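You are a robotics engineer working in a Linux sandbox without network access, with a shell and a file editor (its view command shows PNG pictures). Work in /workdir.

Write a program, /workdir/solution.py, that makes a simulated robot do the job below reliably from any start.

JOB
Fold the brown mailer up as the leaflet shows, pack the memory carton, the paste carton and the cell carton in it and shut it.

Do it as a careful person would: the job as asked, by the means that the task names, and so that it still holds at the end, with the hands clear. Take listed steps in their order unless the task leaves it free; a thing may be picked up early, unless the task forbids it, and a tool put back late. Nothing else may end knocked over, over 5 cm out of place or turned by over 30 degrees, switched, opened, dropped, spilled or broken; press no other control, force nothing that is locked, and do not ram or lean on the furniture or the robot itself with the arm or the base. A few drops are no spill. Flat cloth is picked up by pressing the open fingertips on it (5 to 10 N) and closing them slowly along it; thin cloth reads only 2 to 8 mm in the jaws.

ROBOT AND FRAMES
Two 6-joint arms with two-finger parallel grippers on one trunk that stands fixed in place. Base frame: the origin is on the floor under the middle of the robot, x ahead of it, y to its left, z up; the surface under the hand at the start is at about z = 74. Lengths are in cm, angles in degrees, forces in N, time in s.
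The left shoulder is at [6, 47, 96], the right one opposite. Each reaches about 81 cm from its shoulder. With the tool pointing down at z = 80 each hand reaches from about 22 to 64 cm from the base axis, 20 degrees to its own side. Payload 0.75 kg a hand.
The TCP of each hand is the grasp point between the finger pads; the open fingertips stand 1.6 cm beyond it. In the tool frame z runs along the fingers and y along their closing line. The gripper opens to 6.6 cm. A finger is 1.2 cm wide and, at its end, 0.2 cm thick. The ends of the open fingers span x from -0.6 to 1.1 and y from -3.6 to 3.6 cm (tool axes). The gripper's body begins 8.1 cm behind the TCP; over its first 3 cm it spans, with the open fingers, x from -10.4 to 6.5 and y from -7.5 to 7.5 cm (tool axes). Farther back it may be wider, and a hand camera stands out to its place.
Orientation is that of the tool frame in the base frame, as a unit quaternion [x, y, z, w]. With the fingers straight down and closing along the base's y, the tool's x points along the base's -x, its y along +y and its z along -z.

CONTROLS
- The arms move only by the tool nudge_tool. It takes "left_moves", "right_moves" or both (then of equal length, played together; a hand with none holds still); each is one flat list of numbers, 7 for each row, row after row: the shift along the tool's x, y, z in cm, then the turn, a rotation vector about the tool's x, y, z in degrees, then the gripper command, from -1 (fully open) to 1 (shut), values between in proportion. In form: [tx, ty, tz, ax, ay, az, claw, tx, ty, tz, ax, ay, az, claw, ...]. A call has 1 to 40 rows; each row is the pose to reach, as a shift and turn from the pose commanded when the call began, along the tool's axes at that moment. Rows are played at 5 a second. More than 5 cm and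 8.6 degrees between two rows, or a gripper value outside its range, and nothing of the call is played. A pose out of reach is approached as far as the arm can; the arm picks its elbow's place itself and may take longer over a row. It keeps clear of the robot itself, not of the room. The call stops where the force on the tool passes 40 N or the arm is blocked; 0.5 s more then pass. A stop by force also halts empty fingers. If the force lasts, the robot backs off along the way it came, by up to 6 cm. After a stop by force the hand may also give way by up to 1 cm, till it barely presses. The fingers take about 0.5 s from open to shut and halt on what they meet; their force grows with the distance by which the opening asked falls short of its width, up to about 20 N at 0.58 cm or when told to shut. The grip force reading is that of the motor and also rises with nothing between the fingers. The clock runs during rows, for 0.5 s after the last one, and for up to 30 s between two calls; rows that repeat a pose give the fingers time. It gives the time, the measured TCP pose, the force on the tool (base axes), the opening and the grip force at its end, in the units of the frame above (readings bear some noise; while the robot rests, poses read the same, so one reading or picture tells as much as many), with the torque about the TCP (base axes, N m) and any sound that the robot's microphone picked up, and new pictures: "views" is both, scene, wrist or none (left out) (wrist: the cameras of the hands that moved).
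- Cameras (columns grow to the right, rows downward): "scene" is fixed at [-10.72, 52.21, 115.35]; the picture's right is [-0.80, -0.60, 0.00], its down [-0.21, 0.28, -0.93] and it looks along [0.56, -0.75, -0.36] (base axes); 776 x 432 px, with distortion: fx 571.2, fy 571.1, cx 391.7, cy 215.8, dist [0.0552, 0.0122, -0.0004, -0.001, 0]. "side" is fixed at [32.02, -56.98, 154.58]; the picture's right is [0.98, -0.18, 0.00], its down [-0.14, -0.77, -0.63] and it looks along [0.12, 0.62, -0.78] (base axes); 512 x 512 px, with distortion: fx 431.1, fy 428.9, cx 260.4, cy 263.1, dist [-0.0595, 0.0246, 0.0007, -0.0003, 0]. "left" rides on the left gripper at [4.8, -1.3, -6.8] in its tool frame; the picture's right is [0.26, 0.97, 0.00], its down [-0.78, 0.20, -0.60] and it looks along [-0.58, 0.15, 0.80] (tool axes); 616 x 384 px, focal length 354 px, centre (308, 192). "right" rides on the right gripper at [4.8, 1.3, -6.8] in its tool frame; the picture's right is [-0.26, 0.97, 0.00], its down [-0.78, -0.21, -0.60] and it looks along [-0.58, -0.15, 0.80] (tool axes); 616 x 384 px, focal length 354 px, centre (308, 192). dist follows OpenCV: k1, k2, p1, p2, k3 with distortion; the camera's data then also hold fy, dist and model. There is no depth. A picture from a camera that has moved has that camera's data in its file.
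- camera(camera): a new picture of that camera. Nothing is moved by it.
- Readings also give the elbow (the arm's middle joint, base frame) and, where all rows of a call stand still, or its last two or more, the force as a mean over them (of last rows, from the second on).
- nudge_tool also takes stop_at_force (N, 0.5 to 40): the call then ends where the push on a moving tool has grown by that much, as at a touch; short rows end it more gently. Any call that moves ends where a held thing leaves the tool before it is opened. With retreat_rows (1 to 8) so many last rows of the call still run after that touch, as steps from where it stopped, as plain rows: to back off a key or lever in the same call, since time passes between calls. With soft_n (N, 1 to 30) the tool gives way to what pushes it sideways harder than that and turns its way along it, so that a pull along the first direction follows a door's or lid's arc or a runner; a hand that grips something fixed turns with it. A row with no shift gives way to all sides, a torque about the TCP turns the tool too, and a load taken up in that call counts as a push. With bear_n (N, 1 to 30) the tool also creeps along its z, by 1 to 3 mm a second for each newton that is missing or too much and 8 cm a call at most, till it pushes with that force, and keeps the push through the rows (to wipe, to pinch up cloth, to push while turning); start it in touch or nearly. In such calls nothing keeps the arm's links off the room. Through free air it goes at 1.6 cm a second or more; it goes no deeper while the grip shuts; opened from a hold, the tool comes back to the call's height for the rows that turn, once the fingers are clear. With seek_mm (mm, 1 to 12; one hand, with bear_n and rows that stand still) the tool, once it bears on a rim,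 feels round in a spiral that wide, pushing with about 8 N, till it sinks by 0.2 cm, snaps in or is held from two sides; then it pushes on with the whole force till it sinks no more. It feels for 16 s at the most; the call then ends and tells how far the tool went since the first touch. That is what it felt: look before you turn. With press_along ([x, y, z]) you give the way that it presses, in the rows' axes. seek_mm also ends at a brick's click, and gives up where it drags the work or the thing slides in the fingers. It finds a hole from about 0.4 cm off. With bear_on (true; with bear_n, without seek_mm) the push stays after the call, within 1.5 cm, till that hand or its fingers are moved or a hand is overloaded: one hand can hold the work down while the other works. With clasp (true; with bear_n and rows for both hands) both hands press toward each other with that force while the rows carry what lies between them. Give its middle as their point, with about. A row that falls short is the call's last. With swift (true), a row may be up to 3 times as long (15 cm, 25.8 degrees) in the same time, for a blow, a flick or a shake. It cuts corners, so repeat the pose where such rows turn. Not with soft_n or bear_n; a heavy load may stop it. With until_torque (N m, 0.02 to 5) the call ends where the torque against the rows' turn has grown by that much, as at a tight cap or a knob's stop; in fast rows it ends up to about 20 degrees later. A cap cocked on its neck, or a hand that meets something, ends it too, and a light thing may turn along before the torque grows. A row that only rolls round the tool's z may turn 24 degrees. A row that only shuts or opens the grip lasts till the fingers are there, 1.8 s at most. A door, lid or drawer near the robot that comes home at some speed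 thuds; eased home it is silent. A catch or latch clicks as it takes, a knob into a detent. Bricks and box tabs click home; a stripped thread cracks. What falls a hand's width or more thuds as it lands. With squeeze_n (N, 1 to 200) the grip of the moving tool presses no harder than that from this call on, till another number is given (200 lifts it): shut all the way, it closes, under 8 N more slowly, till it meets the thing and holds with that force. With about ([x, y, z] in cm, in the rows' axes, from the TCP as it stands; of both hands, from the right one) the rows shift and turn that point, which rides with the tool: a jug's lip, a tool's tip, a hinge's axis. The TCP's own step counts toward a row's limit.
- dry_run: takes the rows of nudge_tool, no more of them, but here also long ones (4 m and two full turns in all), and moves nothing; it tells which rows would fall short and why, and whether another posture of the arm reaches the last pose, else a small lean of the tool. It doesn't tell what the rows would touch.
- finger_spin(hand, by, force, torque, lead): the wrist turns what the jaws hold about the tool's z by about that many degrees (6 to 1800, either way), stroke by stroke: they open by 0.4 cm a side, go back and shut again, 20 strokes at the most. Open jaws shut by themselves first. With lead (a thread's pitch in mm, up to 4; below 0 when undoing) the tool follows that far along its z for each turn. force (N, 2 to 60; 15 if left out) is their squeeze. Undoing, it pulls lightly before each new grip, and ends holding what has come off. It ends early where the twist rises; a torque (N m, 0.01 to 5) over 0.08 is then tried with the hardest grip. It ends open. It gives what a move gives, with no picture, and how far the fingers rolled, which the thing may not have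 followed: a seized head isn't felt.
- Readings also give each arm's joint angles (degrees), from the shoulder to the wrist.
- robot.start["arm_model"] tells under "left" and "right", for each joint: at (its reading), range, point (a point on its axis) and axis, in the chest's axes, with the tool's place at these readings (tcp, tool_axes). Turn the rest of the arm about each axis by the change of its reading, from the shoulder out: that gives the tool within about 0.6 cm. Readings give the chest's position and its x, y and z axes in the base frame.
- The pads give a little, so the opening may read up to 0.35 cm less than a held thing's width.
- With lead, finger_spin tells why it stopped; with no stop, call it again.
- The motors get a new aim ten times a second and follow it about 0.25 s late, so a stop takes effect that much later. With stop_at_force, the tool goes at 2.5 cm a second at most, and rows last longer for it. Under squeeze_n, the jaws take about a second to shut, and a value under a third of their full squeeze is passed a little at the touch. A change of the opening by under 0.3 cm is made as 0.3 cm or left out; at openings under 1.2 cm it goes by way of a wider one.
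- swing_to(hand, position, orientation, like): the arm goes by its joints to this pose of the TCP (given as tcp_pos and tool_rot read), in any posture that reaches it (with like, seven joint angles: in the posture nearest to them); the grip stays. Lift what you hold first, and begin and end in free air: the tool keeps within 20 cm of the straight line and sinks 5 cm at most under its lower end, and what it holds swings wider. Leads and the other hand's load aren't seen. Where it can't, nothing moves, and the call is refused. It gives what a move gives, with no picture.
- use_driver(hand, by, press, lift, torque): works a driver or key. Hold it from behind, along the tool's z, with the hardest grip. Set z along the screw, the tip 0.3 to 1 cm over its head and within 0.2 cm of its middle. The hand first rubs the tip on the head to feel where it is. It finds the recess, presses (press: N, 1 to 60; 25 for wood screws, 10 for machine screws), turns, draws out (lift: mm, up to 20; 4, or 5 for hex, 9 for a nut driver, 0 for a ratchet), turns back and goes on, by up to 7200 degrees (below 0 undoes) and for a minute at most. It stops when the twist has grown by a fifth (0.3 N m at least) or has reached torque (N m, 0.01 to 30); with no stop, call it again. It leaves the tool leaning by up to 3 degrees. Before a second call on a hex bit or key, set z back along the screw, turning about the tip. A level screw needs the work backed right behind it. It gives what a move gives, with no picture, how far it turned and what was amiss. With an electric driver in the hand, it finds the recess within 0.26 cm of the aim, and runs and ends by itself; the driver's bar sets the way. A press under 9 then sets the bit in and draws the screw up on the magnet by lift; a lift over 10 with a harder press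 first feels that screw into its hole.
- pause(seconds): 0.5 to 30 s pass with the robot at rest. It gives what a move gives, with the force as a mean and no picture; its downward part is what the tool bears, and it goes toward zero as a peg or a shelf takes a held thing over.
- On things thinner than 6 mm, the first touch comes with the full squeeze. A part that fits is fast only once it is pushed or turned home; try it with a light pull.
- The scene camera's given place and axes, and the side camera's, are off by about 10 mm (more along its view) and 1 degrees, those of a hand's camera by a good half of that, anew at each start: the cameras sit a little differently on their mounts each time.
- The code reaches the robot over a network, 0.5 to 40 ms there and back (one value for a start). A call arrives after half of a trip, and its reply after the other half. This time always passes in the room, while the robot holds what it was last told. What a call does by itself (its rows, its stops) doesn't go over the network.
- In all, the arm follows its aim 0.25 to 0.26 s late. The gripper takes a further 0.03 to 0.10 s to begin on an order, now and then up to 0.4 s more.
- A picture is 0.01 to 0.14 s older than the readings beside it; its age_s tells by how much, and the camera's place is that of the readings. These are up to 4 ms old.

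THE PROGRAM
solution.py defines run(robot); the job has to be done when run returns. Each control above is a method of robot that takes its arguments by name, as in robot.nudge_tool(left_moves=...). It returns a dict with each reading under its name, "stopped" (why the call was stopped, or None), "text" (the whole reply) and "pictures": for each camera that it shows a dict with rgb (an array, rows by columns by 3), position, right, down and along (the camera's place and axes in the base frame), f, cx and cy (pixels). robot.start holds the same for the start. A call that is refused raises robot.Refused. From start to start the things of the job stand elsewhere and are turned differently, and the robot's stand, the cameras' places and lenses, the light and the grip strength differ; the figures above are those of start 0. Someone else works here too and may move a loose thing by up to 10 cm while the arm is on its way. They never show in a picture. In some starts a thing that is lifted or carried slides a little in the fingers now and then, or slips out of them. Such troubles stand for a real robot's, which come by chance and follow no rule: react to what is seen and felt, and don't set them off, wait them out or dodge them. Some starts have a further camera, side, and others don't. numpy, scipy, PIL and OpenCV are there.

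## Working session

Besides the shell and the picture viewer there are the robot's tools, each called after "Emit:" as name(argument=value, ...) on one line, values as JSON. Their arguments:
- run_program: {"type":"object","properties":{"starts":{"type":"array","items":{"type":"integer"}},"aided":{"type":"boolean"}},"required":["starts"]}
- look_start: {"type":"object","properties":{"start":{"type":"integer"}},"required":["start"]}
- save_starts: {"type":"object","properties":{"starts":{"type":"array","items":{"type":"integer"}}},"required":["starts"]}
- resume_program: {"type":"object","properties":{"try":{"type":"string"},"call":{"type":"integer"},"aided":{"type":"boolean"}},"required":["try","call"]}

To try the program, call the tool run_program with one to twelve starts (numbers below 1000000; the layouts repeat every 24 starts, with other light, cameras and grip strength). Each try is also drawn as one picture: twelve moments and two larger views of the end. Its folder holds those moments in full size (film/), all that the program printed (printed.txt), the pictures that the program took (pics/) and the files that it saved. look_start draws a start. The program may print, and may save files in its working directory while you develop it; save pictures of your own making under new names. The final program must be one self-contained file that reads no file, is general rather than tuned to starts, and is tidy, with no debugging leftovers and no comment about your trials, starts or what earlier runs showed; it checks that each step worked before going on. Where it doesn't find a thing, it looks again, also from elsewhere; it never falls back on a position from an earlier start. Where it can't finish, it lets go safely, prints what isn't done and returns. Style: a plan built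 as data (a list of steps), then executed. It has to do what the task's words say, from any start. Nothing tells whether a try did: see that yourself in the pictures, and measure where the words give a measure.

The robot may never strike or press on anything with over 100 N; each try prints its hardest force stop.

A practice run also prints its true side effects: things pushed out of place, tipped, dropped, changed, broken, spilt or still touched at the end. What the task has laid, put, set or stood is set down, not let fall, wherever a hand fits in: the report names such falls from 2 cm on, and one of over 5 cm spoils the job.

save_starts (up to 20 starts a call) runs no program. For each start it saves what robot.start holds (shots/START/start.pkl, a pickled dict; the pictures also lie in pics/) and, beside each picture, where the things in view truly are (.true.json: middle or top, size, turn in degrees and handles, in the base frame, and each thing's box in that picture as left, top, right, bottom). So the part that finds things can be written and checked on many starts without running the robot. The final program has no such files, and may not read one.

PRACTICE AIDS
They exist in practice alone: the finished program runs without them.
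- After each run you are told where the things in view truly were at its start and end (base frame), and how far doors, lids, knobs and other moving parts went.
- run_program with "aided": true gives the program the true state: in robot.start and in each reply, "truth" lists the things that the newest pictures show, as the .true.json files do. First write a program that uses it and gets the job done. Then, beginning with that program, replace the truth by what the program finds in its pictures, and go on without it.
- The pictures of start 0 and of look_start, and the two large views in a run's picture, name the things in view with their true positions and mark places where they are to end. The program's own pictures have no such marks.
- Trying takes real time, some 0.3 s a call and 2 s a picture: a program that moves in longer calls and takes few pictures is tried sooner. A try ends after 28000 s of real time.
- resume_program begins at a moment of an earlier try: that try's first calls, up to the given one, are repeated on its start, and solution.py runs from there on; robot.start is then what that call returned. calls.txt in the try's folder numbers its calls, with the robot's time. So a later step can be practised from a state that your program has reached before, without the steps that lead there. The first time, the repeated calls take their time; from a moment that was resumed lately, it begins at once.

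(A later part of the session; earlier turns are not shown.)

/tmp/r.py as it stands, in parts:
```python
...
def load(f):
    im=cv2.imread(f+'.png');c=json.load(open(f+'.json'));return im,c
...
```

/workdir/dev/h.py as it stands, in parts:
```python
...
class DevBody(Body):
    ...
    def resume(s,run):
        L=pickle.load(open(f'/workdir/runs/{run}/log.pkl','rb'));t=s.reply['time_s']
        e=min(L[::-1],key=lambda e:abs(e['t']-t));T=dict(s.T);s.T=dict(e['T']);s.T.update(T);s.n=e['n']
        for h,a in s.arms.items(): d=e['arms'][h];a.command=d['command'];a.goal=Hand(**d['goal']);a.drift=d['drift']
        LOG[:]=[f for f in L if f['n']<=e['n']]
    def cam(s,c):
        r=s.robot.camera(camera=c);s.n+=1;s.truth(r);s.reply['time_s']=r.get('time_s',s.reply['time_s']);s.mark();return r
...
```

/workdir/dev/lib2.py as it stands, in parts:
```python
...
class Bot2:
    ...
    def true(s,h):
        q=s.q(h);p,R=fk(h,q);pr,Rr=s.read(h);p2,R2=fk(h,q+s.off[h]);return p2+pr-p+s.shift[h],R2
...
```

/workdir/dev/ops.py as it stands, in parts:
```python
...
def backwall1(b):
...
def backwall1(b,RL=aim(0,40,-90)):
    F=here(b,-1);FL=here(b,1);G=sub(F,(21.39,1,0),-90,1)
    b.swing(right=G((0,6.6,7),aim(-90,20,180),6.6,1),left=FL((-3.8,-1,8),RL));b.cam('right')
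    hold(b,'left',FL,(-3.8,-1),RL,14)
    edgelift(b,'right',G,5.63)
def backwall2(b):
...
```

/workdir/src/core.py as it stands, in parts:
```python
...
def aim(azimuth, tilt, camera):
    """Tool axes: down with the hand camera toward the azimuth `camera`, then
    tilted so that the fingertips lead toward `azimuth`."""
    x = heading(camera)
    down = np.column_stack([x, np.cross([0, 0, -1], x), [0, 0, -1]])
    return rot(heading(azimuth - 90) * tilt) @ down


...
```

```bash
cd /workdir; cat src/core.py; cat dev/h.py; cat dev/ops.py; cat dev/x.sh; cat /tmp/j.py
```

```text
"""Folds the brown mailer, packs the three cartons in it and shuts it."""
from dataclasses import dataclass, field, replace

import cv2
import numpy as np
from scipy.ndimage import map_coordinates
from scipy.optimize import least_squares
from scipy.spatial.transform import Rotation

# ---------------------------------------------------------------- geometry

TABLE = 74.0
SIDES = {"left": 1, "right": -1}
OTHER = {"left": "right", "right": "left"}


class Failed(Exception):
    """A step did not come out as it should."""


class Stopped(Failed):
    """The robot ended a move early."""


def vec(*values):
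    return np.array(values, float)


def unit(v):
    return np.asarray(v, float) / np.linalg.norm(v)


def sin(degrees):
    return np.sin(np.radians(degrees))


def cos(degrees):
    return np.cos(np.radians(degrees))


def wrap(degrees):
    return (degrees + 180) % 360 - 180


def rot_x(a):
    c, s = cos(a), sin(a)
    return np.array([[1, 0, 0], [0, c, -s], [0, s, c]])


def rot_y(a):
    c, s = cos(a), sin(a)
    return np.array([[c, 0, s], [0, 1, 0], [-s, 0, c]])


def rot_z(a):
    c, s = cos(a), sin(a)
    return np.array([[c, -s, 0], [s, c, 0], [0, 0, 1]])


def rot(vector):
    return Rotation.from_rotvec(vector, degrees=True).as_matrix()


def turn_between(a, b):
    """Rotation vector in degrees, in the axes of a, that leads from a to b."""
    return Rotation.from_matrix(a.T @ b).as_rotvec(degrees=True)


def heading(azimuth):
    return vec(cos(azimuth), sin(azimuth), 0)


def aim(azimuth, tilt, camera):
    """Tool axes: down with the hand camera toward the azimuth `camera`, then
    tilted so that the fingertips lead toward `azimuth`."""
    x = heading(camera)
    down = np.column_stack([x, np.cross([0, 0, -1], x), [0, 0, -1]])
    return rot(heading(azimuth - 90) * tilt) @ down


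# ---------------------------------------------------------------- the arms

UPPER_ARM = vec(5.955, 0, 30)
FOREARM = 30.0
WRIST_TO_TCP = 19.97
OPEN = 6.6
JOINT_LOW = vec(-170, -100, 16, -172, 6, -172)
JOINT_HIGH = vec(170, 68, 174, 172, 123, 172)
JOINT_STIFFNESS = vec(43, 265, 227, 10, 37, 10.4)
LAG_FORWARD = vec(0.12, 0.45, 0.35, 0.0, 0.25, 0.3)
LAG_BACKWARD = vec(0.05, -0.8, -0.5, -0.4, -0.25, -0.2)


def shoulder(side):
    return vec(6, 47 * SIDES[side], 96)


def forward(side, q, jacobian=False):
    """TCP position and tool axes for six joint angles."""
    g, root = -SIDES[side], shoulder(side)
    waist = rot_z(g * q[0])
    upper = waist @ rot_y(q[1])
    lower = upper @ rot_y(q[2])
    rolled = lower @ rot_z(g * q[3])
    hand = rolled @ rot_y(q[4])
    elbow = root + upper @ UPPER_ARM
    wrist = elbow + lower[:, 2] * FOREARM
    tcp = wrist + hand[:, 2] * WRIST_TO_TCP
    if not jacobian:
        return tcp, hand @ rot_z(g * q[5])
    axes = np.array([g * waist[:, 2], waist[:, 1], upper[:, 1],
                     g * lower[:, 2], rolled[:, 1], g * hand[:, 2]])
    return axes, np.array([root, root, elbow, wrist, wrist, wrist])


def inverse(side, tcp, axes):
    """Joint angles, elbow up, for a tool pose; None beyond the arm's length."""
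    g, length = -SIDES[side], np.linalg.norm(UPPER_ARM)
    wrist = tcp - axes[:, 2] * WRIST_TO_TCP - shoulder(side)
    bend = (wrist @ wrist - length ** 2 - FOREARM ** 2) / (2 * FOREARM * length)
    if abs(bend) > 1:
        return None
    bend = np.degrees(np.arccos(bend))
    crank = np.degrees(np.arctan2(UPPER_ARM[0], UPPER_ARM[2]))
    waist = np.degrees(np.arctan2(wrist[1], wrist[0]))
    lift = np.degrees(np.arctan2(np.hypot(*wrist[:2]), wrist[2])
                      - np.arctan2(FOREARM * sin(bend), length + FOREARM * cos(bend))) - crank
    w = (rot_z(waist) @ rot_y(lift + bend + crank)).T @ axes
    hand = np.degrees([g * np.arctan2(w[1, 2], w[0, 2]), np.arccos(np.clip(w[2, 2], -1, 1)),
                       g * np.arctan2(w[2, 1], -w[2, 0])])
    return np.r_[g * waist, lift, bend + crank, hand]


@dataclass
class Hand:
    """Where a hand is to be. `tip` is the point between the fingertips, or,
    with `finger` = +-1, the inner edge of the fingertip on that side of the
    tool's y. `push` is the force to put on what the tip touches."""
    tip: np.ndarray
    axes: np.ndarray
    width: float = 0.0
    finger: int = 0
    push: np.ndarray = field(default_factory=lambda: np.zeros(3))
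    shut: bool = False

    @property
    def lever(self):
        return self.axes @ vec(0.31, self.finger * self.width / 2, 1.6)

    @property
    def tcp(self):
        return self.tip - self.lever

    @property
    def claw(self):
        return 1.0 if self.shut else float(np.clip(1 - 2 * self.width / OPEN, -1, 1))

    def by_finger(self, finger):
        other = replace(self, finger=finger)
        return replace(other, tip=self.tcp + other.lever)

    def moved(self, shift, **changes):
        return replace(self, tip=self.tip + shift, **changes)

    def raised(self, height, **changes):
        return self.moved(vec(0, 0, height), push=np.zeros(3), **changes)

    def backed(self, distance, **changes):
        return self.moved(-self.axes[:, 2] * distance, push=np.zeros(3), **changes)

    def toward(self, end, part):
        """The pose that lies this part of the way to `end`."""
        start = self.by_finger(end.finger)
        return replace(end, tip=start.tip + (end.tip - start.tip) * part,
                       axes=start.axes @ rot(turn_between(start.axes, end.axes) * part),
                       width=start.width + (end.width - start.width) * part,
                       push=start.push + (end.push - start.push) * part)


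class Arm:
    """One arm: how its readings differ from the truth, and what it was last told."""

    def __init__(self, side, reading):
        self.side = side
        self.offset = np.zeros(6)
        self.shift = np.zeros(3)
        self.mount = np.zeros(6)
        self.drift = np.zeros(6)
        self.take(reading)
        self.restart()

    def take(self, reading):
        self.read = (vec(*reading[self.side + "_tcp_pos"]),
                     Rotation.from_quat(reading[self.side + "_tool_rot"]).as_matrix())
        self.width = reading[self.side + "_grip_width"]
        self.force = vec(*reading[self.side + "_wrist_force"])

    def restart(self):
        """After a stop the robot's command is the pose that it measures."""
        self.command = self.read
        self.goal = self.now()

    def true_pose(self, read):
        tcp, axes = forward(self.side, inverse(self.side, *read) + self.offset)
        return tcp + self.shift, axes

    def now(self, finger=0):
        tcp, axes = self.true_pose(self.read)
        hand = Hand(tcp, axes, self.width, finger)
        return hand.moved(hand.lever)

    def joints(self, hand):
        """True joint angles for a pose, or None where the arm can't take it."""
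        q = inverse(self.side, hand.tcp - self.shift, hand.axes)
        if q is None or (q - self.offset < JOINT_LOW).any() or (q - self.offset > JOINT_HIGH).any():
            return None
        return q

    def give(self, q, hand):
        """How far the soft joints must be led on to exert the hand's push."""
        axes, points = forward(self.side, q, jacobian=True)
        torque = (np.cross(hand.tip - points, hand.push) * axes).sum(1) / 100
        return np.degrees(torque / JOINT_STIFFNESS)

    def commands(self, hands):
        """Poses to ask for so that the arm truly passes through these."""
        last = inverse(self.side, self.goal.tcp - self.shift, self.goal.axes)
        last = last + self.give(last, self.goal)
        poses, drift = [], self.drift
        for hand in hands:
            q = self.joints(hand)
            if q is None:
                raise Failed(f"the {self.side} arm can't reach {hand.tip.round(1)}")
            q = q + self.give(q, hand)
            drift = np.clip(drift + wrap(q - last) / 0.1, -1, 1)
            lag = (LAG_FORWARD + LAG_BACKWARD + drift * (LAG_FORWARD - LAG_BACKWARD)) / 2
            poses.append(forward(self.side, q - self.offset + lag))
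            last = q
        self.drift = drift
        return poses


class Body:
    """Both arms, moved by true fingertip poses in the base frame."""

    def __init__(self, robot):
        self.robot = robot
        self.reply = robot.start
        self.arms = {side: Arm(side, robot.start) for side in SIDES}
        self.clicks = 0

    def __getitem__(self, side):
        return self.arms[side]

    def note(self, reply):
        self.reply = reply
        for arm in self.arms.values():
            arm.take(reply)
        self.clicks += "click" in reply["text"]

    def move(self, step=3.0, turn=7.0, dwell=0, squeeze=None, swift=False, **ways):
        """Leads each hand named through its list of poses, in step with the other."""
        ways = {side: way if isinstance(way, list) else [way] for side, way in ways.items()}
        rows = {side: [self[side].goal] for side in ways}
        for k in range(max(map(len, ways.values()))):
            legs = {side: (rows[side][-1], way[min(k, len(way) - 1)]) for side, way in ways.items()}
            count = max(max(np.linalg.norm(b.tip - a.by_finger(b.finger).tip) / step,
                            np.linalg.norm(turn_between(a.axes, b.axes)) / turn,
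                            np.linalg.norm(b.push - a.push) / 5, 1) for a, b in legs.values())
            count = int(np.ceil(count - 1e-6))
            for side, (a, b) in legs.items():
                rows[side] += [a.toward(b, (i + 1) / count) for i in range(count)]
        self.play({side: way[1:] + way[-1:] * dwell for side, way in rows.items()}, squeeze, swift)

    def play(self, rows, squeeze=None, swift=False):
        """Sends rows of hand poses, split where the robot would find them too long."""
        poses = {side: [self[side].command] + self[side].commands(way) for side, way in rows.items()}
        plan = []
        for k in range(len(next(iter(rows.values())))):
            legs = {side: (*p[k], p[k + 1][0] - p[k][0], turn_between(p[k][1], p[k + 1][1]))
                    for side, p in poses.items()}
            count = 1 + int(max(max(np.linalg.norm(shift) / 4.9, np.linalg.norm(turn) / 8.5)
                                for _, _, shift, turn in legs.values()) / (3 if swift else 1))
            for part in np.arange(1, count + 1) / count:
                plan.append({side: (tcp + shift * part, axes @ rot(turn * part), rows[side][k])
                             for side, (tcp, axes, shift, turn) in legs.items()})
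        options = {name: value for name, value in (("squeeze_n", squeeze), ("swift", swift)) if value}
        for first in range(0, len(plan), 40):
            self.send(plan[first:first + 40], options)

    def send(self, plan, options):
        call = dict(options)
        for side in plan[0]:
            origin, frame = self[side].command
            call[side + "_moves"] = [
                float(value) for tcp, axes, hand in (row[side] for row in plan)
                for value in (*frame.T @ (tcp - origin), *turn_between(frame, axes), hand.claw)]
        self.note(self.robot.nudge_tool(**call))
        text = self.reply["text"]
        why = self.reply["stopped"] or next(
            (words for words in ("out of reach", "meet the robot") if words in text), None)
        for side, (tcp, axes, hand) in plan[-1].items():
            if why:
                self[side].restart()
            else:
                self[side].command, self[side].goal = (tcp, axes), hand
        if why:
            raise Stopped(str(why))

    def swing(self, **goals):
        """Goes through free air: the tips on straight lines, the wrists by their joints."""
        ends = {}
        for side, goal in goals.items():
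            arm = self[side]
            start, q = arm.goal.by_finger(goal.finger), arm.joints(goal)
            if q is None:
                raise Failed(f"the {side} arm can't reach {goal.tip.round(1)}")
            ends[side] = (start, inverse(side, start.tcp - arm.shift, start.axes), q)
        count = 1 + int(max(max(np.abs(b - a).max() / 7, np.linalg.norm(goals[side].tip - start.tip) / 4)
                            for side, (start, a, b) in ends.items()))
        rows = {side: [] for side in goals}
        for side, (start, a, b) in ends.items():
            for part in np.arange(1, count + 1) / count:
                tcp, axes = forward(side, a + (b - a) * part)
                hand = replace(goals[side], tip=tcp + self[side].shift, axes=axes)
                hand = hand.moved(hand.lever)
                line = start.toward(goals[side], part).tip
                rows[side].append(hand.raised(max(line[2] - hand.tip[2], 0)))
        self.play(rows)

# ---- dev harness
import pickle,sys,os
np.set_printoptions(precision=1,suppress=True,linewidth=200)
OFF20=dict(right=[-0.06,0.44,-0.73,-0.64,3.42,1.66],left=[-0.46,-0.27,0.13,2.31,1.77,3.69])
SHIFT20=dict(right=vec(.58,.27,0),left=vec(.99,.28,0))
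LOG=[]
class DevBody(Body):
    def __init__(s,robot,cal20=True):
        s.T={};s.n=0
        Body.__init__(s,robot)
        if cal20:
            for h,a in s.arms.items(): a.offset=vec(*OFF20[h]);a.shift=SHIFT20[h];a.restart()
        s.note(robot.start);s.mark()
    def note(s,r):
        Body.note(s,r);s.truth(r)
    def truth(s,r):
        for t in r.get('truth',[]): s.T[t['name'].replace('brown mailer ','')]=t
    def mark(s):
        LOG.append(dict(n=s.n,t=s.reply['time_s'],T=dict(s.T),r={k:v for k,v in s.reply.items() if k not in('pictures','truth')},
            arms={h:dict(command=a.command,goal=dict(a.goal.__dict__),drift=a.drift) for h,a in s.arms.items()}))
    def send(s,plan,sq):
        s.n+=1
        try: Body.send(s,plan,sq)
        finally: s.mark()
    def resume(s,run):
        L=pickle.load(open(f'/workdir/runs/{run}/log.pkl','rb'));t=s.reply['time_s']
        e=min(L[::-1],key=lambda e:abs(e['t']-t));T=dict(s.T);s.T=dict(e['T']);s.T.update(T);s.n=e['n']
        for h,a in s.arms.items(): d=e['arms'][h];a.command=d['command'];a.goal=Hand(**d['goal']);a.drift=d['drift']
        LOG[:]=[f for f in L if f['n']<=e['n']]
    def cam(s,c):
        r=s.robot.camera(camera=c);s.n+=1;s.truth(r);s.reply['time_s']=r.get('time_s',s.reply['time_s']);s.mark();return r
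    def wait(s,t):
        s.note(s.robot.pause(seconds=t));s.n+=1;s.mark()
    def assume(s,x,y,th):
        if type(s.robot).__name__=='Fake': s.T['brown mailer'].update(centre=[x,y,74.15],yaw=th-90)
    def pose(s):
        m=s.T['brown mailer'];return vec(*m['centre'][:2],74.),m['yaw']+90
    def say(s,label='',*hs):
        m=s.T['brown mailer'];o,th=s.pose();M=rot_z(th)
        sh=lambda n:''.join(w[0] for w in n.split()).upper().replace('LW','Lw') if 0 else ''.join(w[0] for w in n.split()).upper()
        out=f"#{s.n} {label} M{m['centre'][0]},{m['centre'][1]},{m['centre'][2]-74.15:.1f},{th:.0f},t{m['tilt']} "+' '.join(f"{sh(n)}={t['now']:.0f}" for n,t in sorted(s.T.items()) if abs(t.get('now',0))>1.9)
        for h in hs:
            a=s[h];out+=f" |{h[0]} {M.T@(a.goal.tip-o)} e{M.T@(a.now(a.goal.finger).tip-a.goal.tip)} w{a.width:.1f}"
        print(out,*[l for l in s.reply['text'].split('\n') if 'sound' in l or 'hear' in l or 'click' in l])
class Fr:
    "mailer frame, mirrored for side -1"
    def __init__(f,o,th,s=1): f.o=o;f.M=rot_z(th)@np.diag([1,s,1]);f.s=s
    def __call__(f,p,axes,width=0.,finger=0,push=(0,0,0),shut=False):
        return Hand(f.o+f.M@vec(*p),f.M@axes@np.diag([1,f.s,1]),width,finger*f.s,f.M@vec(*push),shut)
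def run(robot):
    b=DevBody(robot)
    try: job(b)
    except Failed as e: print('FAILED',e);b.say('fail','left','right')
    finally: pickle.dump(LOG,open('log.pkl','wb'))

def sub(F,p,ang=0,m=1):
    "local frame at p, turned by ang, x mirrored if m<0"
    G=Fr(F.o,0);G.o=F.o+F.M@vec(*p);G.M=F.M@rot_z(ang)@np.diag([m,1,1]);G.s=F.s*m;return G
def here(b,s=1): return Fr(*b.pose(),s)
def scoop(b,h,G,L,top=44,approach=True,m=.6):
    "G: origin at hinge, +Y outward"
    y=min(L+m-6.6,-.1)
    S=lambda a,w,z=0,F=0,shut=False:G((0,y,.3+z),aim(90,a,180),w,-1,(0,0,-F),shut)
    if approach: b.swing(**{h:S(-3,6.6,6)})
    b.move(**{h:S(-3,6.6,1.5)});b.move(step=.3,dwell=2,**{h:[S(-3,6.6,.6),S(-3,6.6,F=8)]})
    b.move(dwell=6,squeeze=5,**{h:S(-3,L-y,F=8,shut=True)});w0=b[h].width
    try: b.move(turn=7.5,**{h:S(top,L-y,F=8,shut=True)})
    except Stopped as e: print(e)
    b.say(f'scoop w0={w0}',h)
    g=b[h].goal.by_finger(-G.s);g=replace(g,width=6.6,shut=False)
    b.move(squeeze=200,**{h:[g.raised(1),g.raised(1),g.raised(4)]});b.say('rest')
def pinch(b,h,G,L,a0,t=20):
    E=lambda a:vec(0,L*cos(a),.15+L*sin(a));R=aim(-90,t,180);d=(E(a0)[2]-.25)/cos(t);d=min(d,2.)
    P=lambda a,w,shut=False,out=0,up=0:G(E(a)+R[:,2]*d+vec(0,out,up),R,w,1,shut=shut)
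    wa=lambda a:d*np.tan(np.radians(max(90-t-a,0)))+.3;w0=min(wa(a0)+2.6,6.6)
    b.move(dwell=1,**{h:P(a0,w0,out=2.2,up=3)});b.move(step=.7,**{h:[P(a0,w0,out=1.5,up=.6),P(a0,w0,out=1.3)]})
    b.move(dwell=4,squeeze=12,**{h:P(a0,wa(a0),True)});b.say('pinch',h)
    b.move(step=.8,**{h:[P(a,wa(a),True) for a in (20,25,30,35,40,50,60,70) if a>a0]})
    g=G((0,0,.15+L-d),aim(0,0,180),.3,shut=True);b.move(squeeze=200,dwell=1,**{h:g});b.say('up',h);return d
def hold(b,h,G,p,R,F=9):
    b.move(**{h:G((p[0],p[1],2.),R)});b.move(step=.4,dwell=1,**{h:[G((p[0],p[1],.8),R),G((p[0],p[1],.35),R,push=(0,0,-F))]})
def unhold(b,h,up=3): b.move(**{h:[b[h].goal.raised(.7),b[h].goal.raised(up)]})
def steer(b,target,F=9,span=11,centre=(1.5,0)):
    o,th=b.pose();o2,th2=vec(*target[:2],74),target[2];dth=wrap(th2-th);c=vec(*centre,0)
    pts={h:c+rot_z(-th-dth/2)@vec(0,SIDES[h]*span,0) for h in SIDES}
    def at(h,u): return o+(o2-o)*u+rot_z(th+dth*u)@pts[h]+vec(0,0,.35)
    R={h:aim(-SIDES[h]*70,25,180) for h in SIDES}
    H=lambda h,u,z=0,f=0,d=0:Hand(at(h,u)+vec(0,0,z),R[h],push=vec(0,0,-f)+d*unit(at(h,u+.01)-at(h,u)))
    b.swing(**{h:H(h,0,6) for h in SIDES});b.move(**{h:H(h,0,1.5) for h in SIDES})
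    b.move(step=.4,dwell=1,**{h:[H(h,0,.5),H(h,0,0,F)] for h in SIDES})
    b.move(step=1.,dwell=1,**{h:[H(h,u,0,F,F*.5) for u in np.linspace(0,1,6)] for h in SIDES})
    b.assume(*target);b.say('steer','left','right')
    b.move(**{h:[H(h,1,0,F),H(h,1,.7),H(h,1,6)] for h in SIDES});b.say('up')
def edgelift(b,h,G,L,t=20,top=45,N=4,down=3):
    "G at hinge, +Y outward"
    R=aim(-90,t,180)
    S=lambda y,z,F=(0,0,0):G((0,y,z),R,6.6,1,F)
    b.move(**{h:S(L+1,1.5)});b.move(step=.4,dwell=1,**{h:[S(L+1,.6),S(L+.9,.1,(0,0,-down))]})
    b.move(step=.3,dwell=1,**{h:[S(L+.8,.1,(0,-1.5,-down)),S(L,.1,(0,-1.5,-down)),S(L-.1,.1,(0,-N-1.5,-down))]});b.say('touch',h)
    arc=lambda a:S((L-.1)*cos(a),.1+(L-.1)*sin(a),(0,-N*cos(a),-N*sin(a)*.5))
    b.move(**{h:[arc(a) for a in (3,8,15,22)]});b.say('22',h)
    b.move(**{h:[arc(a) for a in np.arange(30,top+1,7.5)]});b.say('top',h)
    b.move(**{h:[S(L*cos(top)+1,L*sin(top)),S(L+1.5,L*sin(top)-.5),S(L+1.5,7)]});b.say('rest')
def backwall1(b):
    F=here(b,-1);FL=here(b,1);G=sub(F,(5.15,2,0),-90,1);RL=aim(-20,30,-90);L=21.87;R=aim(-90,20,180)
    S=lambda y,z,F=(0,0,0):G((0,y,z),R,6.6,1,F)
    b.swing(right=S(L+1,7),left=FL((-2,1,8),RL));b.cam('right')
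    hold(b,'left',FL,(-2,1),RL,14)
    b.move(right=S(L+1,1.5));b.move(step=.4,dwell=1,right=[S(L+1,.6),S(L+.9,.1,(0,0,-3))])
    b.move(step=.3,dwell=1,right=[S(L+.8,.1,(0,-1.5,-3)),S(L,.1,(0,-1.5,-3)),S(L-.1,.1,(0,-5.5,-3))]);b.say('touch','right')
    arc=lambda a,r,N:S(r*cos(a),.1+r*sin(a),(0,-N*cos(a),-N*sin(a)))
    for way in ([(1,L,4),(3,L,3),(6,L,2),(12,L,1.5)],[(20,L,1),(30,L-.3,1)],[(40,L-.8,0),(50,L-1.5,0)],[(60,L-2.2,0),(70,L-3,0)],[(85,L-4,0),(100,L-4.5,0)]):
        b.move(step=2.5,right=[arc(*w) for w in way]);b.say(str(way[-1][0]),'right')
    b.cam('scene')
    b.move(right=[arc(a,r,0) for a,r in((80,L-4),(60,L-3),(45,L-1),(45,L+2))]);b.move(right=b['right'].goal.raised(4));b.say('rest')
def edgelift(b,h,G,L,t=20,top=55,N=9,down=3):
    "G at hinge, +Y outward"
    R=aim(-90,t,180)
    S=lambda y,z,F=(0,0,0):G((0,y,z),R,6.6,1,F)
    b.move(**{h:S(L+1,1.5)});b.move(step=.4,dwell=1,**{h:[S(L+1,.6),S(L+.9,.1,(0,0,-down))]})
    b.move(step=.3,dwell=1,**{h:[S(L+.8,.1,(0,-1.5,-down)),S(L,.1,(0,-1.5,-down)),S(L,.1,(0,-5,-down)),S(L,.1,(0,-N,-down))]});b.say('touch',h)
    arc=lambda a,n:S(L*cos(a),.1+L*sin(a),(0,-n,0))
    b.move(**{h:[arc(a,N) for a in (2,7,13,19)]});b.say('19',h)
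    b.move(**{h:[arc(a,N*sin(19)/sin(a)) for a in np.arange(25,top+1,7.5)]});b.say('top',h)
    b.move(**{h:[S(L*cos(top)+1,L*sin(top)),S(L+1.5,L*sin(top)-.5)]});b.say('rest')
def backwall1(b,RL=aim(0,40,-90)):
    F=here(b,-1);FL=here(b,1);G=sub(F,(21.39,1,0),-90,1)
    b.swing(right=G((0,6.6,7),aim(-90,20,180),6.6,1),left=FL((-3.8,-1,8),RL));b.cam('right')
    hold(b,'left',FL,(-3.8,-1),RL,14)
    edgelift(b,'right',G,5.63)
def backwall2(b):
    F=here(b,-1);G=sub(F,(5.15,1,0),-90,1);R=aim(-90,35,180);L=21.4
    S=lambda y,z,F=(0,0,0):G((0,y,z),R,6.6,1,F)
    b.move(right=S(L+1.5,1.2));b.move(step=.7,right=[S(L+.5,.3),S(L-1.3,.3,(0,-1,0))]);b.say('under','right')
    arc=lambda a,r,N=1:S(r*cos(a),.3+r*sin(a),(0,-N*cos(a),-N*sin(a)))
    for way in ([(4,L-1.6),(10,L-2.),(20,L-2.3)],[(35,L-2.6),(50,L-3.)],[(65,L-3.5),(85,L-4.),(105,L-4.)]):
        b.move(step=2.5,right=[arc(*w) for w in way]);b.say(str(way[-1][0]),'right')
    b.move(right=[arc(a,r,0) for a,r in((85,L-4),(65,L-3),(50,L-1.5),(45,L+2))]);b.say('rest')
#!/bin/bash
# x.sh job.py : builds a dev solution.py
cd /workdir; cat src/core.py dev/h.py dev/ops.py "$1" > solution.py
def job(b):
    b.resume('032_start20');backwall1(b)
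    if b.T['tuck flap']['now']>12: backwall2(b)
    b.cam('scene')
```

View /workdir/start0/pics/000_side.png

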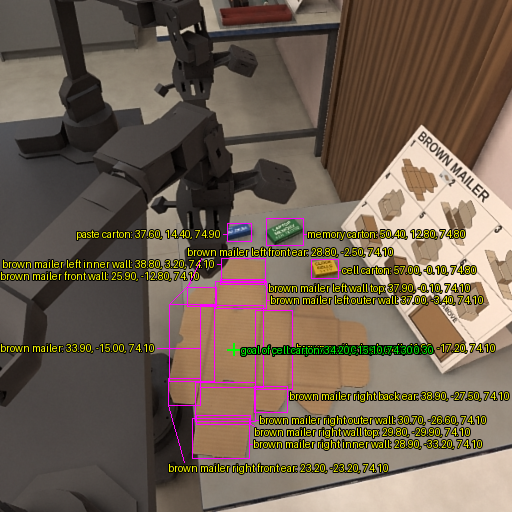

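```bash
cd /workdir; cat dev/fake2.py; ls runs/033_start20 runs/033_start20/film; cat runs/033_start20/printed.txt; ls runs/*start6/pics | head -30; python3 - <<'E'
import json
d=json.load(open('shots/20/pics/000_scene.true.json'))
for t in (d if isinstance(d,list) else d['things']): print(t)
E
```

```text
import sys,pickle,json,glob,os,numpy as np
from scipy.spatial.transform import Rotation as Rot
G={};exec(open('/workdir/solution.py').read(),G)
class Fake:
    class Refused(Exception): pass
    def __init__(s,n,run=None,call=None):
        s.start=pickle.load(open(f'/workdir/shots/{n}/start.pkl','rb'));T={}
        for f in glob.glob(f'/workdir/shots/{n}/pics/*.true.json'):
            for t in json.load(open(f))['things']: T[t['name']]=t
        s.start['truth']=list(T.values())
        s.c={h:(np.array(s.start[h+'_tcp_pos']),Rot.from_quat(s.start[h+'_tool_rot']).as_matrix()) for h in('left','right')}
        if run:
            L=pickle.load(open(glob.glob(f'/workdir/runs/{run}*/log.pkl')[0],'rb'));e=[e for e in L if e['n']==call][-1]
            s.start.update(e['r']);s.start['truth']=list(e['T'].values());s.c={h:e['arms'][h]['command'] for h in s.c}
        s.d=dict(s.start);s.q={h:G['inverse'](h,*s.c[h]) for h in s.c}
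    def nudge_tool(s,**k):
        for h in s.c:
            if h+'_moves' not in k: continue
            r=np.array(k[h+'_moves']).reshape(-1,7);p0,R0=s.c[h];assert len(r)<=40;w_=set()
            for w in r:
                p=p0+R0@w[:3];R=R0@Rot.from_rotvec(w[3:6],degrees=True).as_matrix();q=G['inverse'](h,p,R)
                if (abs(q[4])<8 or np.abs(q-s.q[h]).max()>30) and 'q' not in w_: print('FAKE WARN',h,p,q);w_.add('q')
                s.q[h]=q
            s.c[h]=(p,R);s.d[h+'_tcp_pos']=list(p);s.d[h+'_tool_rot']=list(Rot.from_matrix(R).as_quat());s.d[h+'_grip_width']=max(3.3*(1-w[6]),5.9 if 'squeeze_n' in k else 0)
        return dict(s.d,text='',stopped=None)
    def camera(s,**k): return dict(s.d)
    def pause(s,**k): return dict(s.d)
os.chdir('/tmp');a=sys.argv
G['run'](Fake(int(a[1]),*((a[2],int(a[3])) if len(a)>2 else ())))
runs/033_start20:
calls.txt
film
film.png
log.pkl
pics
printed.txt
solution.py

runs/033_start20/film:
00_0s.png
01_5s.png
02_5s.png
03_12s.png
04_18s.png
05_18s.png
06_23s.png
07_23s.png
08_26s.png
09_29s.png
10_29s.png
11_29s.png
#12 touch M35.7,-7.3,-0.1,-43,t0  |r [27.1 -2.   0.1] e[-0.2 -0.1  0. ] w6.6
#13 12 M35.7,-7.2,-0.1,-43,t0 BW=6 L=6 |r [26.8 -2.1  4.6] e[-0.1 -0.2 -0.5] w6.6
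#14 30 M35.7,-7.2,-0.1,-43,t0  |r [24.  -2.1 10.9] e[-1.   0.2 -0.6] w6.6
#15 50 M35.7,-7.2,-0.1,-43,t0  |r [18.5 -2.1 15.7] e[-0.1 -0.1 -0.4] w6.6
#16 70 M35.7,-7.2,-0.1,-43,t0  |r [11.8 -2.1 17.8] e[-0.  -0.  -0.2] w6.6
#17 100 M35.7,-7.2,-0.1,-43,t0  |r [ 2.3 -2.1 17.2] e[ 0.  -0.1 -0.2] w6.6
#20 rest M35.7,-7.2,-0.1,-43,t0 
runs/003_start6/pics:
000_left.json
000_left.png
000_right.json
000_right.png
000_scene.json
000_scene.png
000_side.json
000_side.png
001_left.json
001_left.png
001_right.json
001_right.png
001_scene.json
001_scene.png
002_right.json
002_right.png
003_right.json
003_right.png
004_right.json
004_right.png
005_right.json
005_right.png
005_scene.json
005_scene.png
006_right.json
006_right.png
006_scene.json
006_scene.png
007_right.json
{'name': 'brown mailer', 'centre': [34.5, -7.5, 74.1], 'size': [17.6, 10.3, 0.3], 'yaw': -103.0, 'tilt': 0, 'foot_top_z': [74.0, 74.3], 'box': [305, 285, 393, 356]}
{'name': 'memory carton', 'centre': [42.7, 19.2, 74.8], 'size': [8.2, 4.2, 1.6], 'yaw': -171.0, 'tilt': 0, 'foot_top_z': [74.0, 75.6], 'box': [338, 225, 389, 248]}
{'name': 'brown mailer inside', 'top': [34.9, -7.6, 74.3], 'size': [13.2, 7.6], 'yaw': -103.0}
{'name': 'paste carton', 'centre': [67.5, 13.2, 74.9], 'size': [9.0, 2.6, 1.8], 'yaw': 131.0, 'tilt': 0, 'foot_top_z': [74.0, 75.8], 'box': [478, 220, 531, 243]}
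{'name': 'cell carton', 'centre': [48.7, 9.3, 74.8], 'size': [5.2, 3.6, 1.6], 'yaw': 88.0, 'tilt': 0, 'foot_top_z': [74.0, 75.6], 'box': [398, 241, 427, 264]}
{'name': 'brown mailer back wall', 'centre': [42.6, -9.3, 74.1], 'moves': 'turns', 'axis': [-0.22, -0.98, 0.0], 'pivot': [39.5, -8.7, 74.1], 'now': -0.0, 'shut_open': [90.0, 0.0], 'box': [385, 284, 445, 351]}
{'name': 'brown mailer front wall', 'centre': [26.5, -5.7, 74.1], 'moves': 'turns', 'axis': [0.22, 0.98, 0.0], 'pivot': [29.5, -6.4, 74.1], 'now': 0.0, 'shut_open': [90.0, 0.0], 'box': [252, 288, 315, 358]}
{'name': 'brown mailer right outer wall', 'centre': [31.9, -19.3, 74.1], 'moves': 'turns', 'axis': [-0.98, 0.22, 0.0], 'pivot': [32.6, -16.2, 74.1], 'now': -0.0, 'shut_open': [90.0, 0.0], 'box': [300, 351, 397, 390]}
{'name': 'brown mailer right back ear', 'centre': [40.1, -19.8, 74.1], 'handles': [[39.4, -21.4, 74.1]], 'moves': 'turns', 'axis': [-0.98, 0.22, 0.0], 'pivot': [40.9, -17.6, 74.1], 'now': 0.0, 'shut_open': [90.0, 0.0], 'box': [395, 347, 444, 375]}
{'name': 'brown mailer right front ear', 'centre': [24.2, -16.3, 74.1], 'handles': [[24.2, -18.0, 74.1]], 'moves': 'turns', 'axis': [-0.98, 0.22, 0.0], 'pivot': [24.5, -14.0, 74.1], 'now': -0.0, 'shut_open': [90.0, 0.0], 'box': [252, 354, 303, 382]}
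{'name': 'brown mailer right wall top', 'centre': [31.2, -22.7, 74.1], 'moves': 'turns', 'axis': [-0.98, 0.22, 0.0], 'pivot': [31.2, -22.3, 74.1], 'now': -0.0, 'shut_open': [90.0, 0.0], 'box': [303, 383, 394, 392]}
{'name': 'brown mailer left outer wall', 'centre': [37.1, 4.2, 74.1], 'moves': 'turns', 'axis': [0.98, -0.22, 0.0], 'pivot': [36.4, 1.1, 74.1], 'now': -0.0, 'shut_open': [90.0, 0.0], 'box': [315, 267, 386, 287]}
{'name': 'brown mailer left back ear', 'centre': [44.8, 1.2, 74.1], 'handles': [[44.8, 2.9, 74.1]], 'moves': 'turns', 'axis': [0.98, -0.22, 0.0], 'pivot': [44.5, -1.1, 74.1], 'now': 0.0, 'shut_open': [90.0, 0.0], 'box': [386, 271, 426, 286]}
{'name': 'brown mailer left front ear', 'centre': [28.9, 4.7, 74.1], 'handles': [[29.6, 6.3, 74.1]], 'moves': 'turns', 'axis': [0.98, -0.22, 0.0], 'pivot': [28.2, 2.6, 74.1], 'now': -0.0, 'shut_open': [90.0, 0.0], 'box': [274, 275, 315, 290]}
{'name': 'brown mailer lid', 'centre': [50.6, -11.1, 74.1], 'moves': 'turns', 'axis': [-0.22, -0.98, 0.0], 'pivot': [45.7, -10.0, 74.1], 'now': -0.0, 'shut_open': [90.0, 0.0], 'box': [428, 284, 525, 345]}
{'name': 'brown mailer right inner wall', 'centre': [30.4, -26.0, 74.1], 'handles': [[29.9, -28.3, 74.1]], 'moves': 'turns', 'axis': [-0.98, 0.22, 0.0], 'pivot': [31.1, -23.0, 74.1], 'now': -0.0, 'shut_open': [90.0, 0.0], 'box': [300, 387, 395, 434]}
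```

```bash
cd /workdir; cat > /tmp/j.py <<'E'
def job(b):
    b.resume('032_start20');backwall1(b,aim(-35,35,-90))
    if b.T['tuck flap']['now']>12 or type(b.robot).__name__=='Fake': backwall2(b)
    b.cam('scene')
E
dev/x.sh /tmp/j.py; python3 dev/fake2.py 20 032 5 | cut -c1-150
```

```text
#12 touch M35.8,-7.4,-0.1,-43,t0  |r [27.  -1.   0.1] e[-8.2  1.9 -0.4] w6.6
#13 19 M35.8,-7.4,-0.1,-43,t0  |r [26.7 -1.   1.9] e[-8.2  2.6  1.1] w6.6
#14 top M35.8,-7.4,-0.1,-43,t0  |r [24.6 -1.   4.7] e[-3.1  1.1  0.7] w6.6
#15 rest M35.8,-7.4,-0.1,-43,t0 Traceback (most recent call last):
  File "/workdir/dev/fake2.py", line 29, in <module>
    G['run'](Fake(int(a[1]),*((a[2],int(a[3])) if len(a)>2 else ())))
    ~~~~~~~~^^^^^^^^^^^^^^^^^^^^^^^^^^^^^^^^^^^^^^^^^^^^^^^^^^^^^^^^^
  File "<string>", line 382, in run
  File "<string>", line 471, in job
KeyError: 'tuck flap'
```

```bash
cd /workdir; cat > /tmp/j.py <<'E'
def job(b):
    b.resume('032_start20');backwall1(b,aim(-35,35,-90))
    if type(b.robot).__name__=='Fake' or b.T['tuck flap']['now']>12: backwall2(b)
    b.cam('scene')
E
dev/x.sh /tmp/j.py; python3 dev/fake2.py 20 032 5 | cut -c1-150
```

```text
#12 touch M35.8,-7.4,-0.1,-43,t0  |r [27.  -1.   0.1] e[-8.2  1.9 -0.4] w6.6
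#13 19 M35.8,-7.4,-0.1,-43,t0  |r [26.7 -1.   1.9] e[-8.2  2.6  1.1] w6.6
#14 top M35.8,-7.4,-0.1,-43,t0  |r [24.6 -1.   4.7] e[-3.1  1.1  0.7] w6.6
#15 rest M35.8,-7.4,-0.1,-43,t0 
#17 under M35.8,-7.4,-0.1,-43,t0  |r [25.2 -1.   0.3] e[-0.8  0.5  0.6] w6.6
#18 20 M35.8,-7.4,-0.1,-43,t0  |r [23.1 -1.   6.8] e[-0.9  0.2  0.6] w6.6
#19 50 M35.8,-7.4,-0.1,-43,t0  |r [17.  -1.  14.4] e[-0.5  0.1  0.4] w6.6
#20 105 M35.8,-7.4,-0.1,-43,t0  |r [ 0.6 -1.  17.1] e[ 0.3 -0.1  0.2] w6.6
#21 rest M35.8,-7.4,-0.1,-43,t0 
```

Emit:
resume_program(try="032_start20", call=5, aided=true)

```text
start 20: the program ran to its end; ended at 21 s after 8 calls; force stops 0; side effects: wj mailer is still touched; wj mailer flap is still touched; picture: runs/035_start20/film.png
truly, at the start (base frame, cm): brown mailer middle [34.5, -7.5, 74.1], turned -103.0 degrees; memory carton middle [42.7, 19.2, 74.8], turned -171.0 degrees; brown mailer inside top [34.9, -7.6, 74.3], turned -103.0 degrees; paste carton middle [67.5, 13.2, 74.9], turned 131.0 degrees; cell carton middle [48.7, 9.3, 74.8], turned 88.0 degrees; brown mailer back wall middle [42.6, -9.3, 74.1], turned to -0.0 degrees (shut 90.0, open 0.0); brown mailer front wall middle [26.5, -5.7, 74.1], turned to 0.0 degrees (shut 90.0, open 0.0); brown mailer right outer wall middle [31.9, -19.3, 74.1], turned to -0.0 degrees (shut 90.0, open 0.0); brown mailer right back ear middle [40.1, -19.8, 74.1], turned to 0.0 degrees (shut 90.0, open 0.0); brown mailer right front ear middle [24.2, -16.3, 74.1], turned to -0.0 degrees (shut 90.0, open 0.0); brown mailer right wall top middle [31.2, -22.7, 74.1], turned to -0.0 degrees (shut 90.0, open 0.0); brown mailer left outer wall middle [37.1, 4.2, 74.1], turned to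 -0.0 degrees (shut 90.0, open 0.0); brown mailer left back ear middle [44.8, 1.2, 74.1], turned to 0.0 degrees (shut 90.0, open 0.0); brown mailer left front ear middle [28.9, 4.7, 74.1], turned to -0.0 degrees (shut 90.0, open 0.0); brown mailer lid middle [50.6, -11.1, 74.1], turned to -0.0 degrees (shut 90.0, open 0.0); brown mailer right inner wall middle [30.4, -26.0, 74.1], turned to -0.0 degrees (shut 90.0, open 0.0)
truly, at the end (base frame, cm): brown mailer middle [35.6, -7.2, 74.1], turned -132.0 degrees; memory carton middle [42.7, 19.2, 74.8], turned -171.0 degrees; brown mailer inside top [35.9, -7.4, 74.3], turned -132.0 degrees; paste carton middle [67.5, 13.2, 74.9], turned 131.0 degrees; cell carton middle [55.8, 4.8, 74.8], turned 61.0 degrees; brown mailer tuck flap middle [53.5, -23.5, 74.3], turned to -0.0 degrees (shut 90.0, open 0.0); brown mailer front wall middle [29.5, -1.6, 74.2], turned to 0.1 degrees (shut 90.0, open 0.0); brown mailer lid middle [47.7, -18.2, 74.2], turned to 0.3 degrees (shut 90.0, open 0.0); brown mailer left front ear middle [36.8, 6.3, 74.2], turned to 0.1 degrees (shut 90.0, open 0.0); brown mailer right front ear middle [22.3, -9.6, 74.2], turned to 0.1 degrees (shut 90.0, open 0.0); brown mailer right lid wing middle [41.0, -25.6, 74.2], turned to 0.1 degrees (shut 90.0, open 0.0); brown mailer left outer wall middle [43.7, 1.7, 74.2], turned to 0.1 degrees (shut 90.0, open 0.0); brown mailer back wall middle [41.7, -12.8, 74.2], turned to 0.2 degrees (shut 90.0, open 0.0); brown mailer right outer wall middle [27.5, -16.0, 74.2], turned to 0.1 degrees (shut 90.0, open 0.0); brown mailer left lid wing middle [54.5, -10.8, 74.2], turned to 0.1 degrees (shut 90.0, open 0.0); brown mailer left wall top middle [46.0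, 4.3, 74.2], turned to 0.5 degrees (shut 90.0, open 0.0)
truly, parts that move: brown mailer back wall turns from 90 (shut) to 0 (open) degrees: -0 at the start, -0 to 0.3 on the way, 0.2 at the end; brown mailer front wall turns from 90 (shut) to 0 (open) degrees: 0 at the start, 0 to 0.1 on the way, 0.1 at the end; brown mailer right outer wall turns from 90 (shut) to 0 (open) degrees: -0 at the start, -0 to 0.1 on the way, 0.1 at the end; brown mailer right back ear turns from 90 (shut) to 0 (open) degrees: 0 at the start, -0.1 to 0.1 on the way, 0.1 at the end; brown mailer right front ear turns from 90 (shut) to 0 (open) degrees: -0 at the start, -0 to 0.1 on the way, 0.1 at the end; brown mailer right wall top turns from 90 (shut) to 0 (open) degrees: -0 at the start, -0 to 0.2 on the way, 0.2 at the end; brown mailer left outer wall turns from 90 (shut) to 0 (open) degrees: -0 at the start, -0 to 0.1 on the way, 0.1 at the end; brown mailer left back ear turns from 90 (shut) to 0 (open) degrees: 0 at the start, 0 to 0 on the way, 0 at the end
#12 touch M35.6,-7.2,-0.1,-42,t0  |r [27.3 -1.5  0.1] e[-0.4  0.2  0.2] w6.6
FAILED stopped in row 2 (right hand): the arm was blocked (hand on something outside); the commanded pose is now the measured one
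#13 fail M35.6,-7.2,-0.1,-42,t0  |l [-3.5 -0.9  0.3] e[-0.2  0.2  0.2] w0.0 |r [24.  -1.2  1.7] e[0. 0. 0.] w6.6
```

```bash
cd /workdir
cat dev/maps.py; ls /tmp/*.png | head -30
```

```text
import sys,json,glob;sys.path.insert(0,'/workdir/dev')
from flat import *
def proj(p,P):
    R=np.array([p['right'],p['down'],p['along']]).T;q=(P-A(*p['position']))@R;z=q[...,2];x=q[...,0]/np.maximum(z,1e-3);y=q[...,1]/np.maximum(z,1e-3)
    if 'dist' in p:
        k=p['dist'];r=x*x+y*y;f=1+k[0]*r+k[1]*r*r;x,y=x*f,y*f
    return np.stack([x*p['f']+p['cx'],y*p.get('fy',p['f'])+p['cy']],-1),z
ims=[];S=3.0
for s in range(24):
    d=pickle.load(open(f'/workdir/shots/{s}/start.pkl','rb'));T={}
    for f in glob.glob(f'/workdir/shots/{s}/pics/*.true.json'):
        for t in json.load(open(f))['things']: T[t['name']]=t
    g=np.mgrid[85:5:-1/S,35:-65:-1/S];P=np.stack([g[0],g[1],74+0*g[0]],-1);out=np.zeros(P.shape,np.uint8);best=np.zeros(P.shape[:2])
    for c in('scene','side','left','right'):
        if c not in d['pictures']: continue
        p=d['pictures'][c];uv,z=proj(p,P);im=cv2.remap(p['rgb'],uv[...,0].astype('f4'),uv[...,1].astype('f4'),1);l=im.mean(2)
        w=(z>0)*(l>1)*np.where(l>62,{'scene':2,'side':3,'left':4,'right':5}[c],.5);m=w>best;out[m]=im[m];best[m]=w[m]
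    out=out[...,::-1].copy();px=lambda p:(int((35-p[1])*S),int((85-p[0])*S))
    m=T['brown mailer'];M=Rz(np.radians(m['yaw']+90));H=np.array(HALF+[(x,-y) for x,y in HALF[::-1]])@M[:2,:2].T+m['centre'][:2]
    cv2.polylines(out,[np.array([px(h) for h in H])],True,(0,255,255),1)
    for n,c in(('memory',(0,255,0)),('paste',(255,0,0)),('cell',(0,0,255))):
        if n+' carton' in T: cv2.circle(out,px(T[n+' carton']['centre']),4,c,-1)
    cv2.drawMarker(out,px((40,0)),(255,0,255),0,10,1);cv2.putText(out,str(s),(3,16),0,.6,(255,255,255),2)
    ims.append(out);print(s,m['centre'][:2],(m['yaw']+90+180)%360-180,[T[n+' carton']['centre'][:2] if n+' carton' in T else None for n in('memory','paste','cell')],'side' in d['pictures'])
cv2.imwrite('/tmp/m.png',np.vstack([np.hstack(ims[i:i+6]) for i in range(0,24,6)]))
/tmp/m.png
/tmp/m_left.png
/tmp/m_right.png
/tmp/m_scene.png
/tmp/m_side.png
/tmp/s6.png
```

```bash
cd /workdir; python3 dev/maps.py
```

```text
0 [33.9, -15.0] -15.0 [[50.4, 12.8], [37.6, 14.4], [57.0, -0.1]] True
1 [43.4, -10.5] -39.0 [[35.7, 13.8], [42.3, 14.1], [62.2, 12.4]] True
2 [34.8, -22.5] -1.0 [[36.5, 15.2], [40.3, 4.2], [53.6, 3.8]] True
3 [41.8, -16.0] -147.0 [[35.2, 18.8], [58.5, 9.2], [46.0, 19.9]] True
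4 [40.5, -23.2] -9.0 [[37.0, 11.1], [47.3, 9.4], [57.4, 3.4]] True
5 [40.8, -9.3] -83.0 [[60.7, 5.8], [38.6, 7.6], [47.5, 10.9]] True
6 [37.9, -13.3] -18.0 [[40.0, 20.3], [57.8, 10.0], [49.0, 12.3]] True
7 [37.2, -32.1] 10.0 [[27.0, 2.5], [38.1, -2.0], [55.1, -9.4]] True
8 [37.8, -13.6] 5.0 [[38.1, 17.8], [49.8, 16.1], [64.2, 16.3]] True
9 [45.4, -26.7] -7.0 [[30.1, 1.6], [41.4, 2.6], [50.4, 9.8]] True
10 [46.0, -24.5] -74.0 [[61.0, 12.3], [46.4, 11.6], [47.5, 1.3]] True
11 [45.0, -25.1] -63.0 [[25.7, -5.9], [36.5, 3.0], [48.9, -0.4]] True
12 [41.9, -22.4] -5.0 [[41.4, 11.7], [55.4, 4.1], [51.9, 14.2]] True
13 [34.8, -31.0] -9.0 [[36.7, -1.4], [55.8, -3.4], [46.1, -6.4]] True
14 [36.5, -20.7] -17.0 [[55.8, 7.4], [32.6, 12.8], [44.5, 12.0]] True
15 [41.4, -34.8] 81.0 [[55.9, -1.8], [37.5, 3.6], [25.9, -9.2]] True
16 [45.2, -9.4] -121.0 [[37.0, 24.3], [32.1, 13.5], [57.6, 15.1]] True
17 [42.1, -22.7] 10.0 [[35.8, 12.0], [51.5, 11.0], [50.1, -2.4]] True
18 [35.2, -33.4] -64.0 [[30.4, -6.1], [38.1, 3.7], [55.1, -6.4]] True
19 [51.7, -24.4] -127.0 [[53.4, 5.1], [38.9, 13.2], [30.7, 5.0]] True
20 [34.5, -7.5] -13.0 [[42.7, 19.2], [67.5, 13.2], [48.7, 9.3]] True
21 [37.4, -30.7] 12.0 [[28.0, -1.7], [51.2, -3.7], [59.6, -4.8]] True
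22 [54.2, -21.3] -120.0 [[50.5, -0.1], [46.5, 9.6], [58.7, 13.4]] True
23 [34.5, -32.5] 43.0 [[31.2, -0.6], [43.3, -6.1], [57.6, -6.8]] True
```

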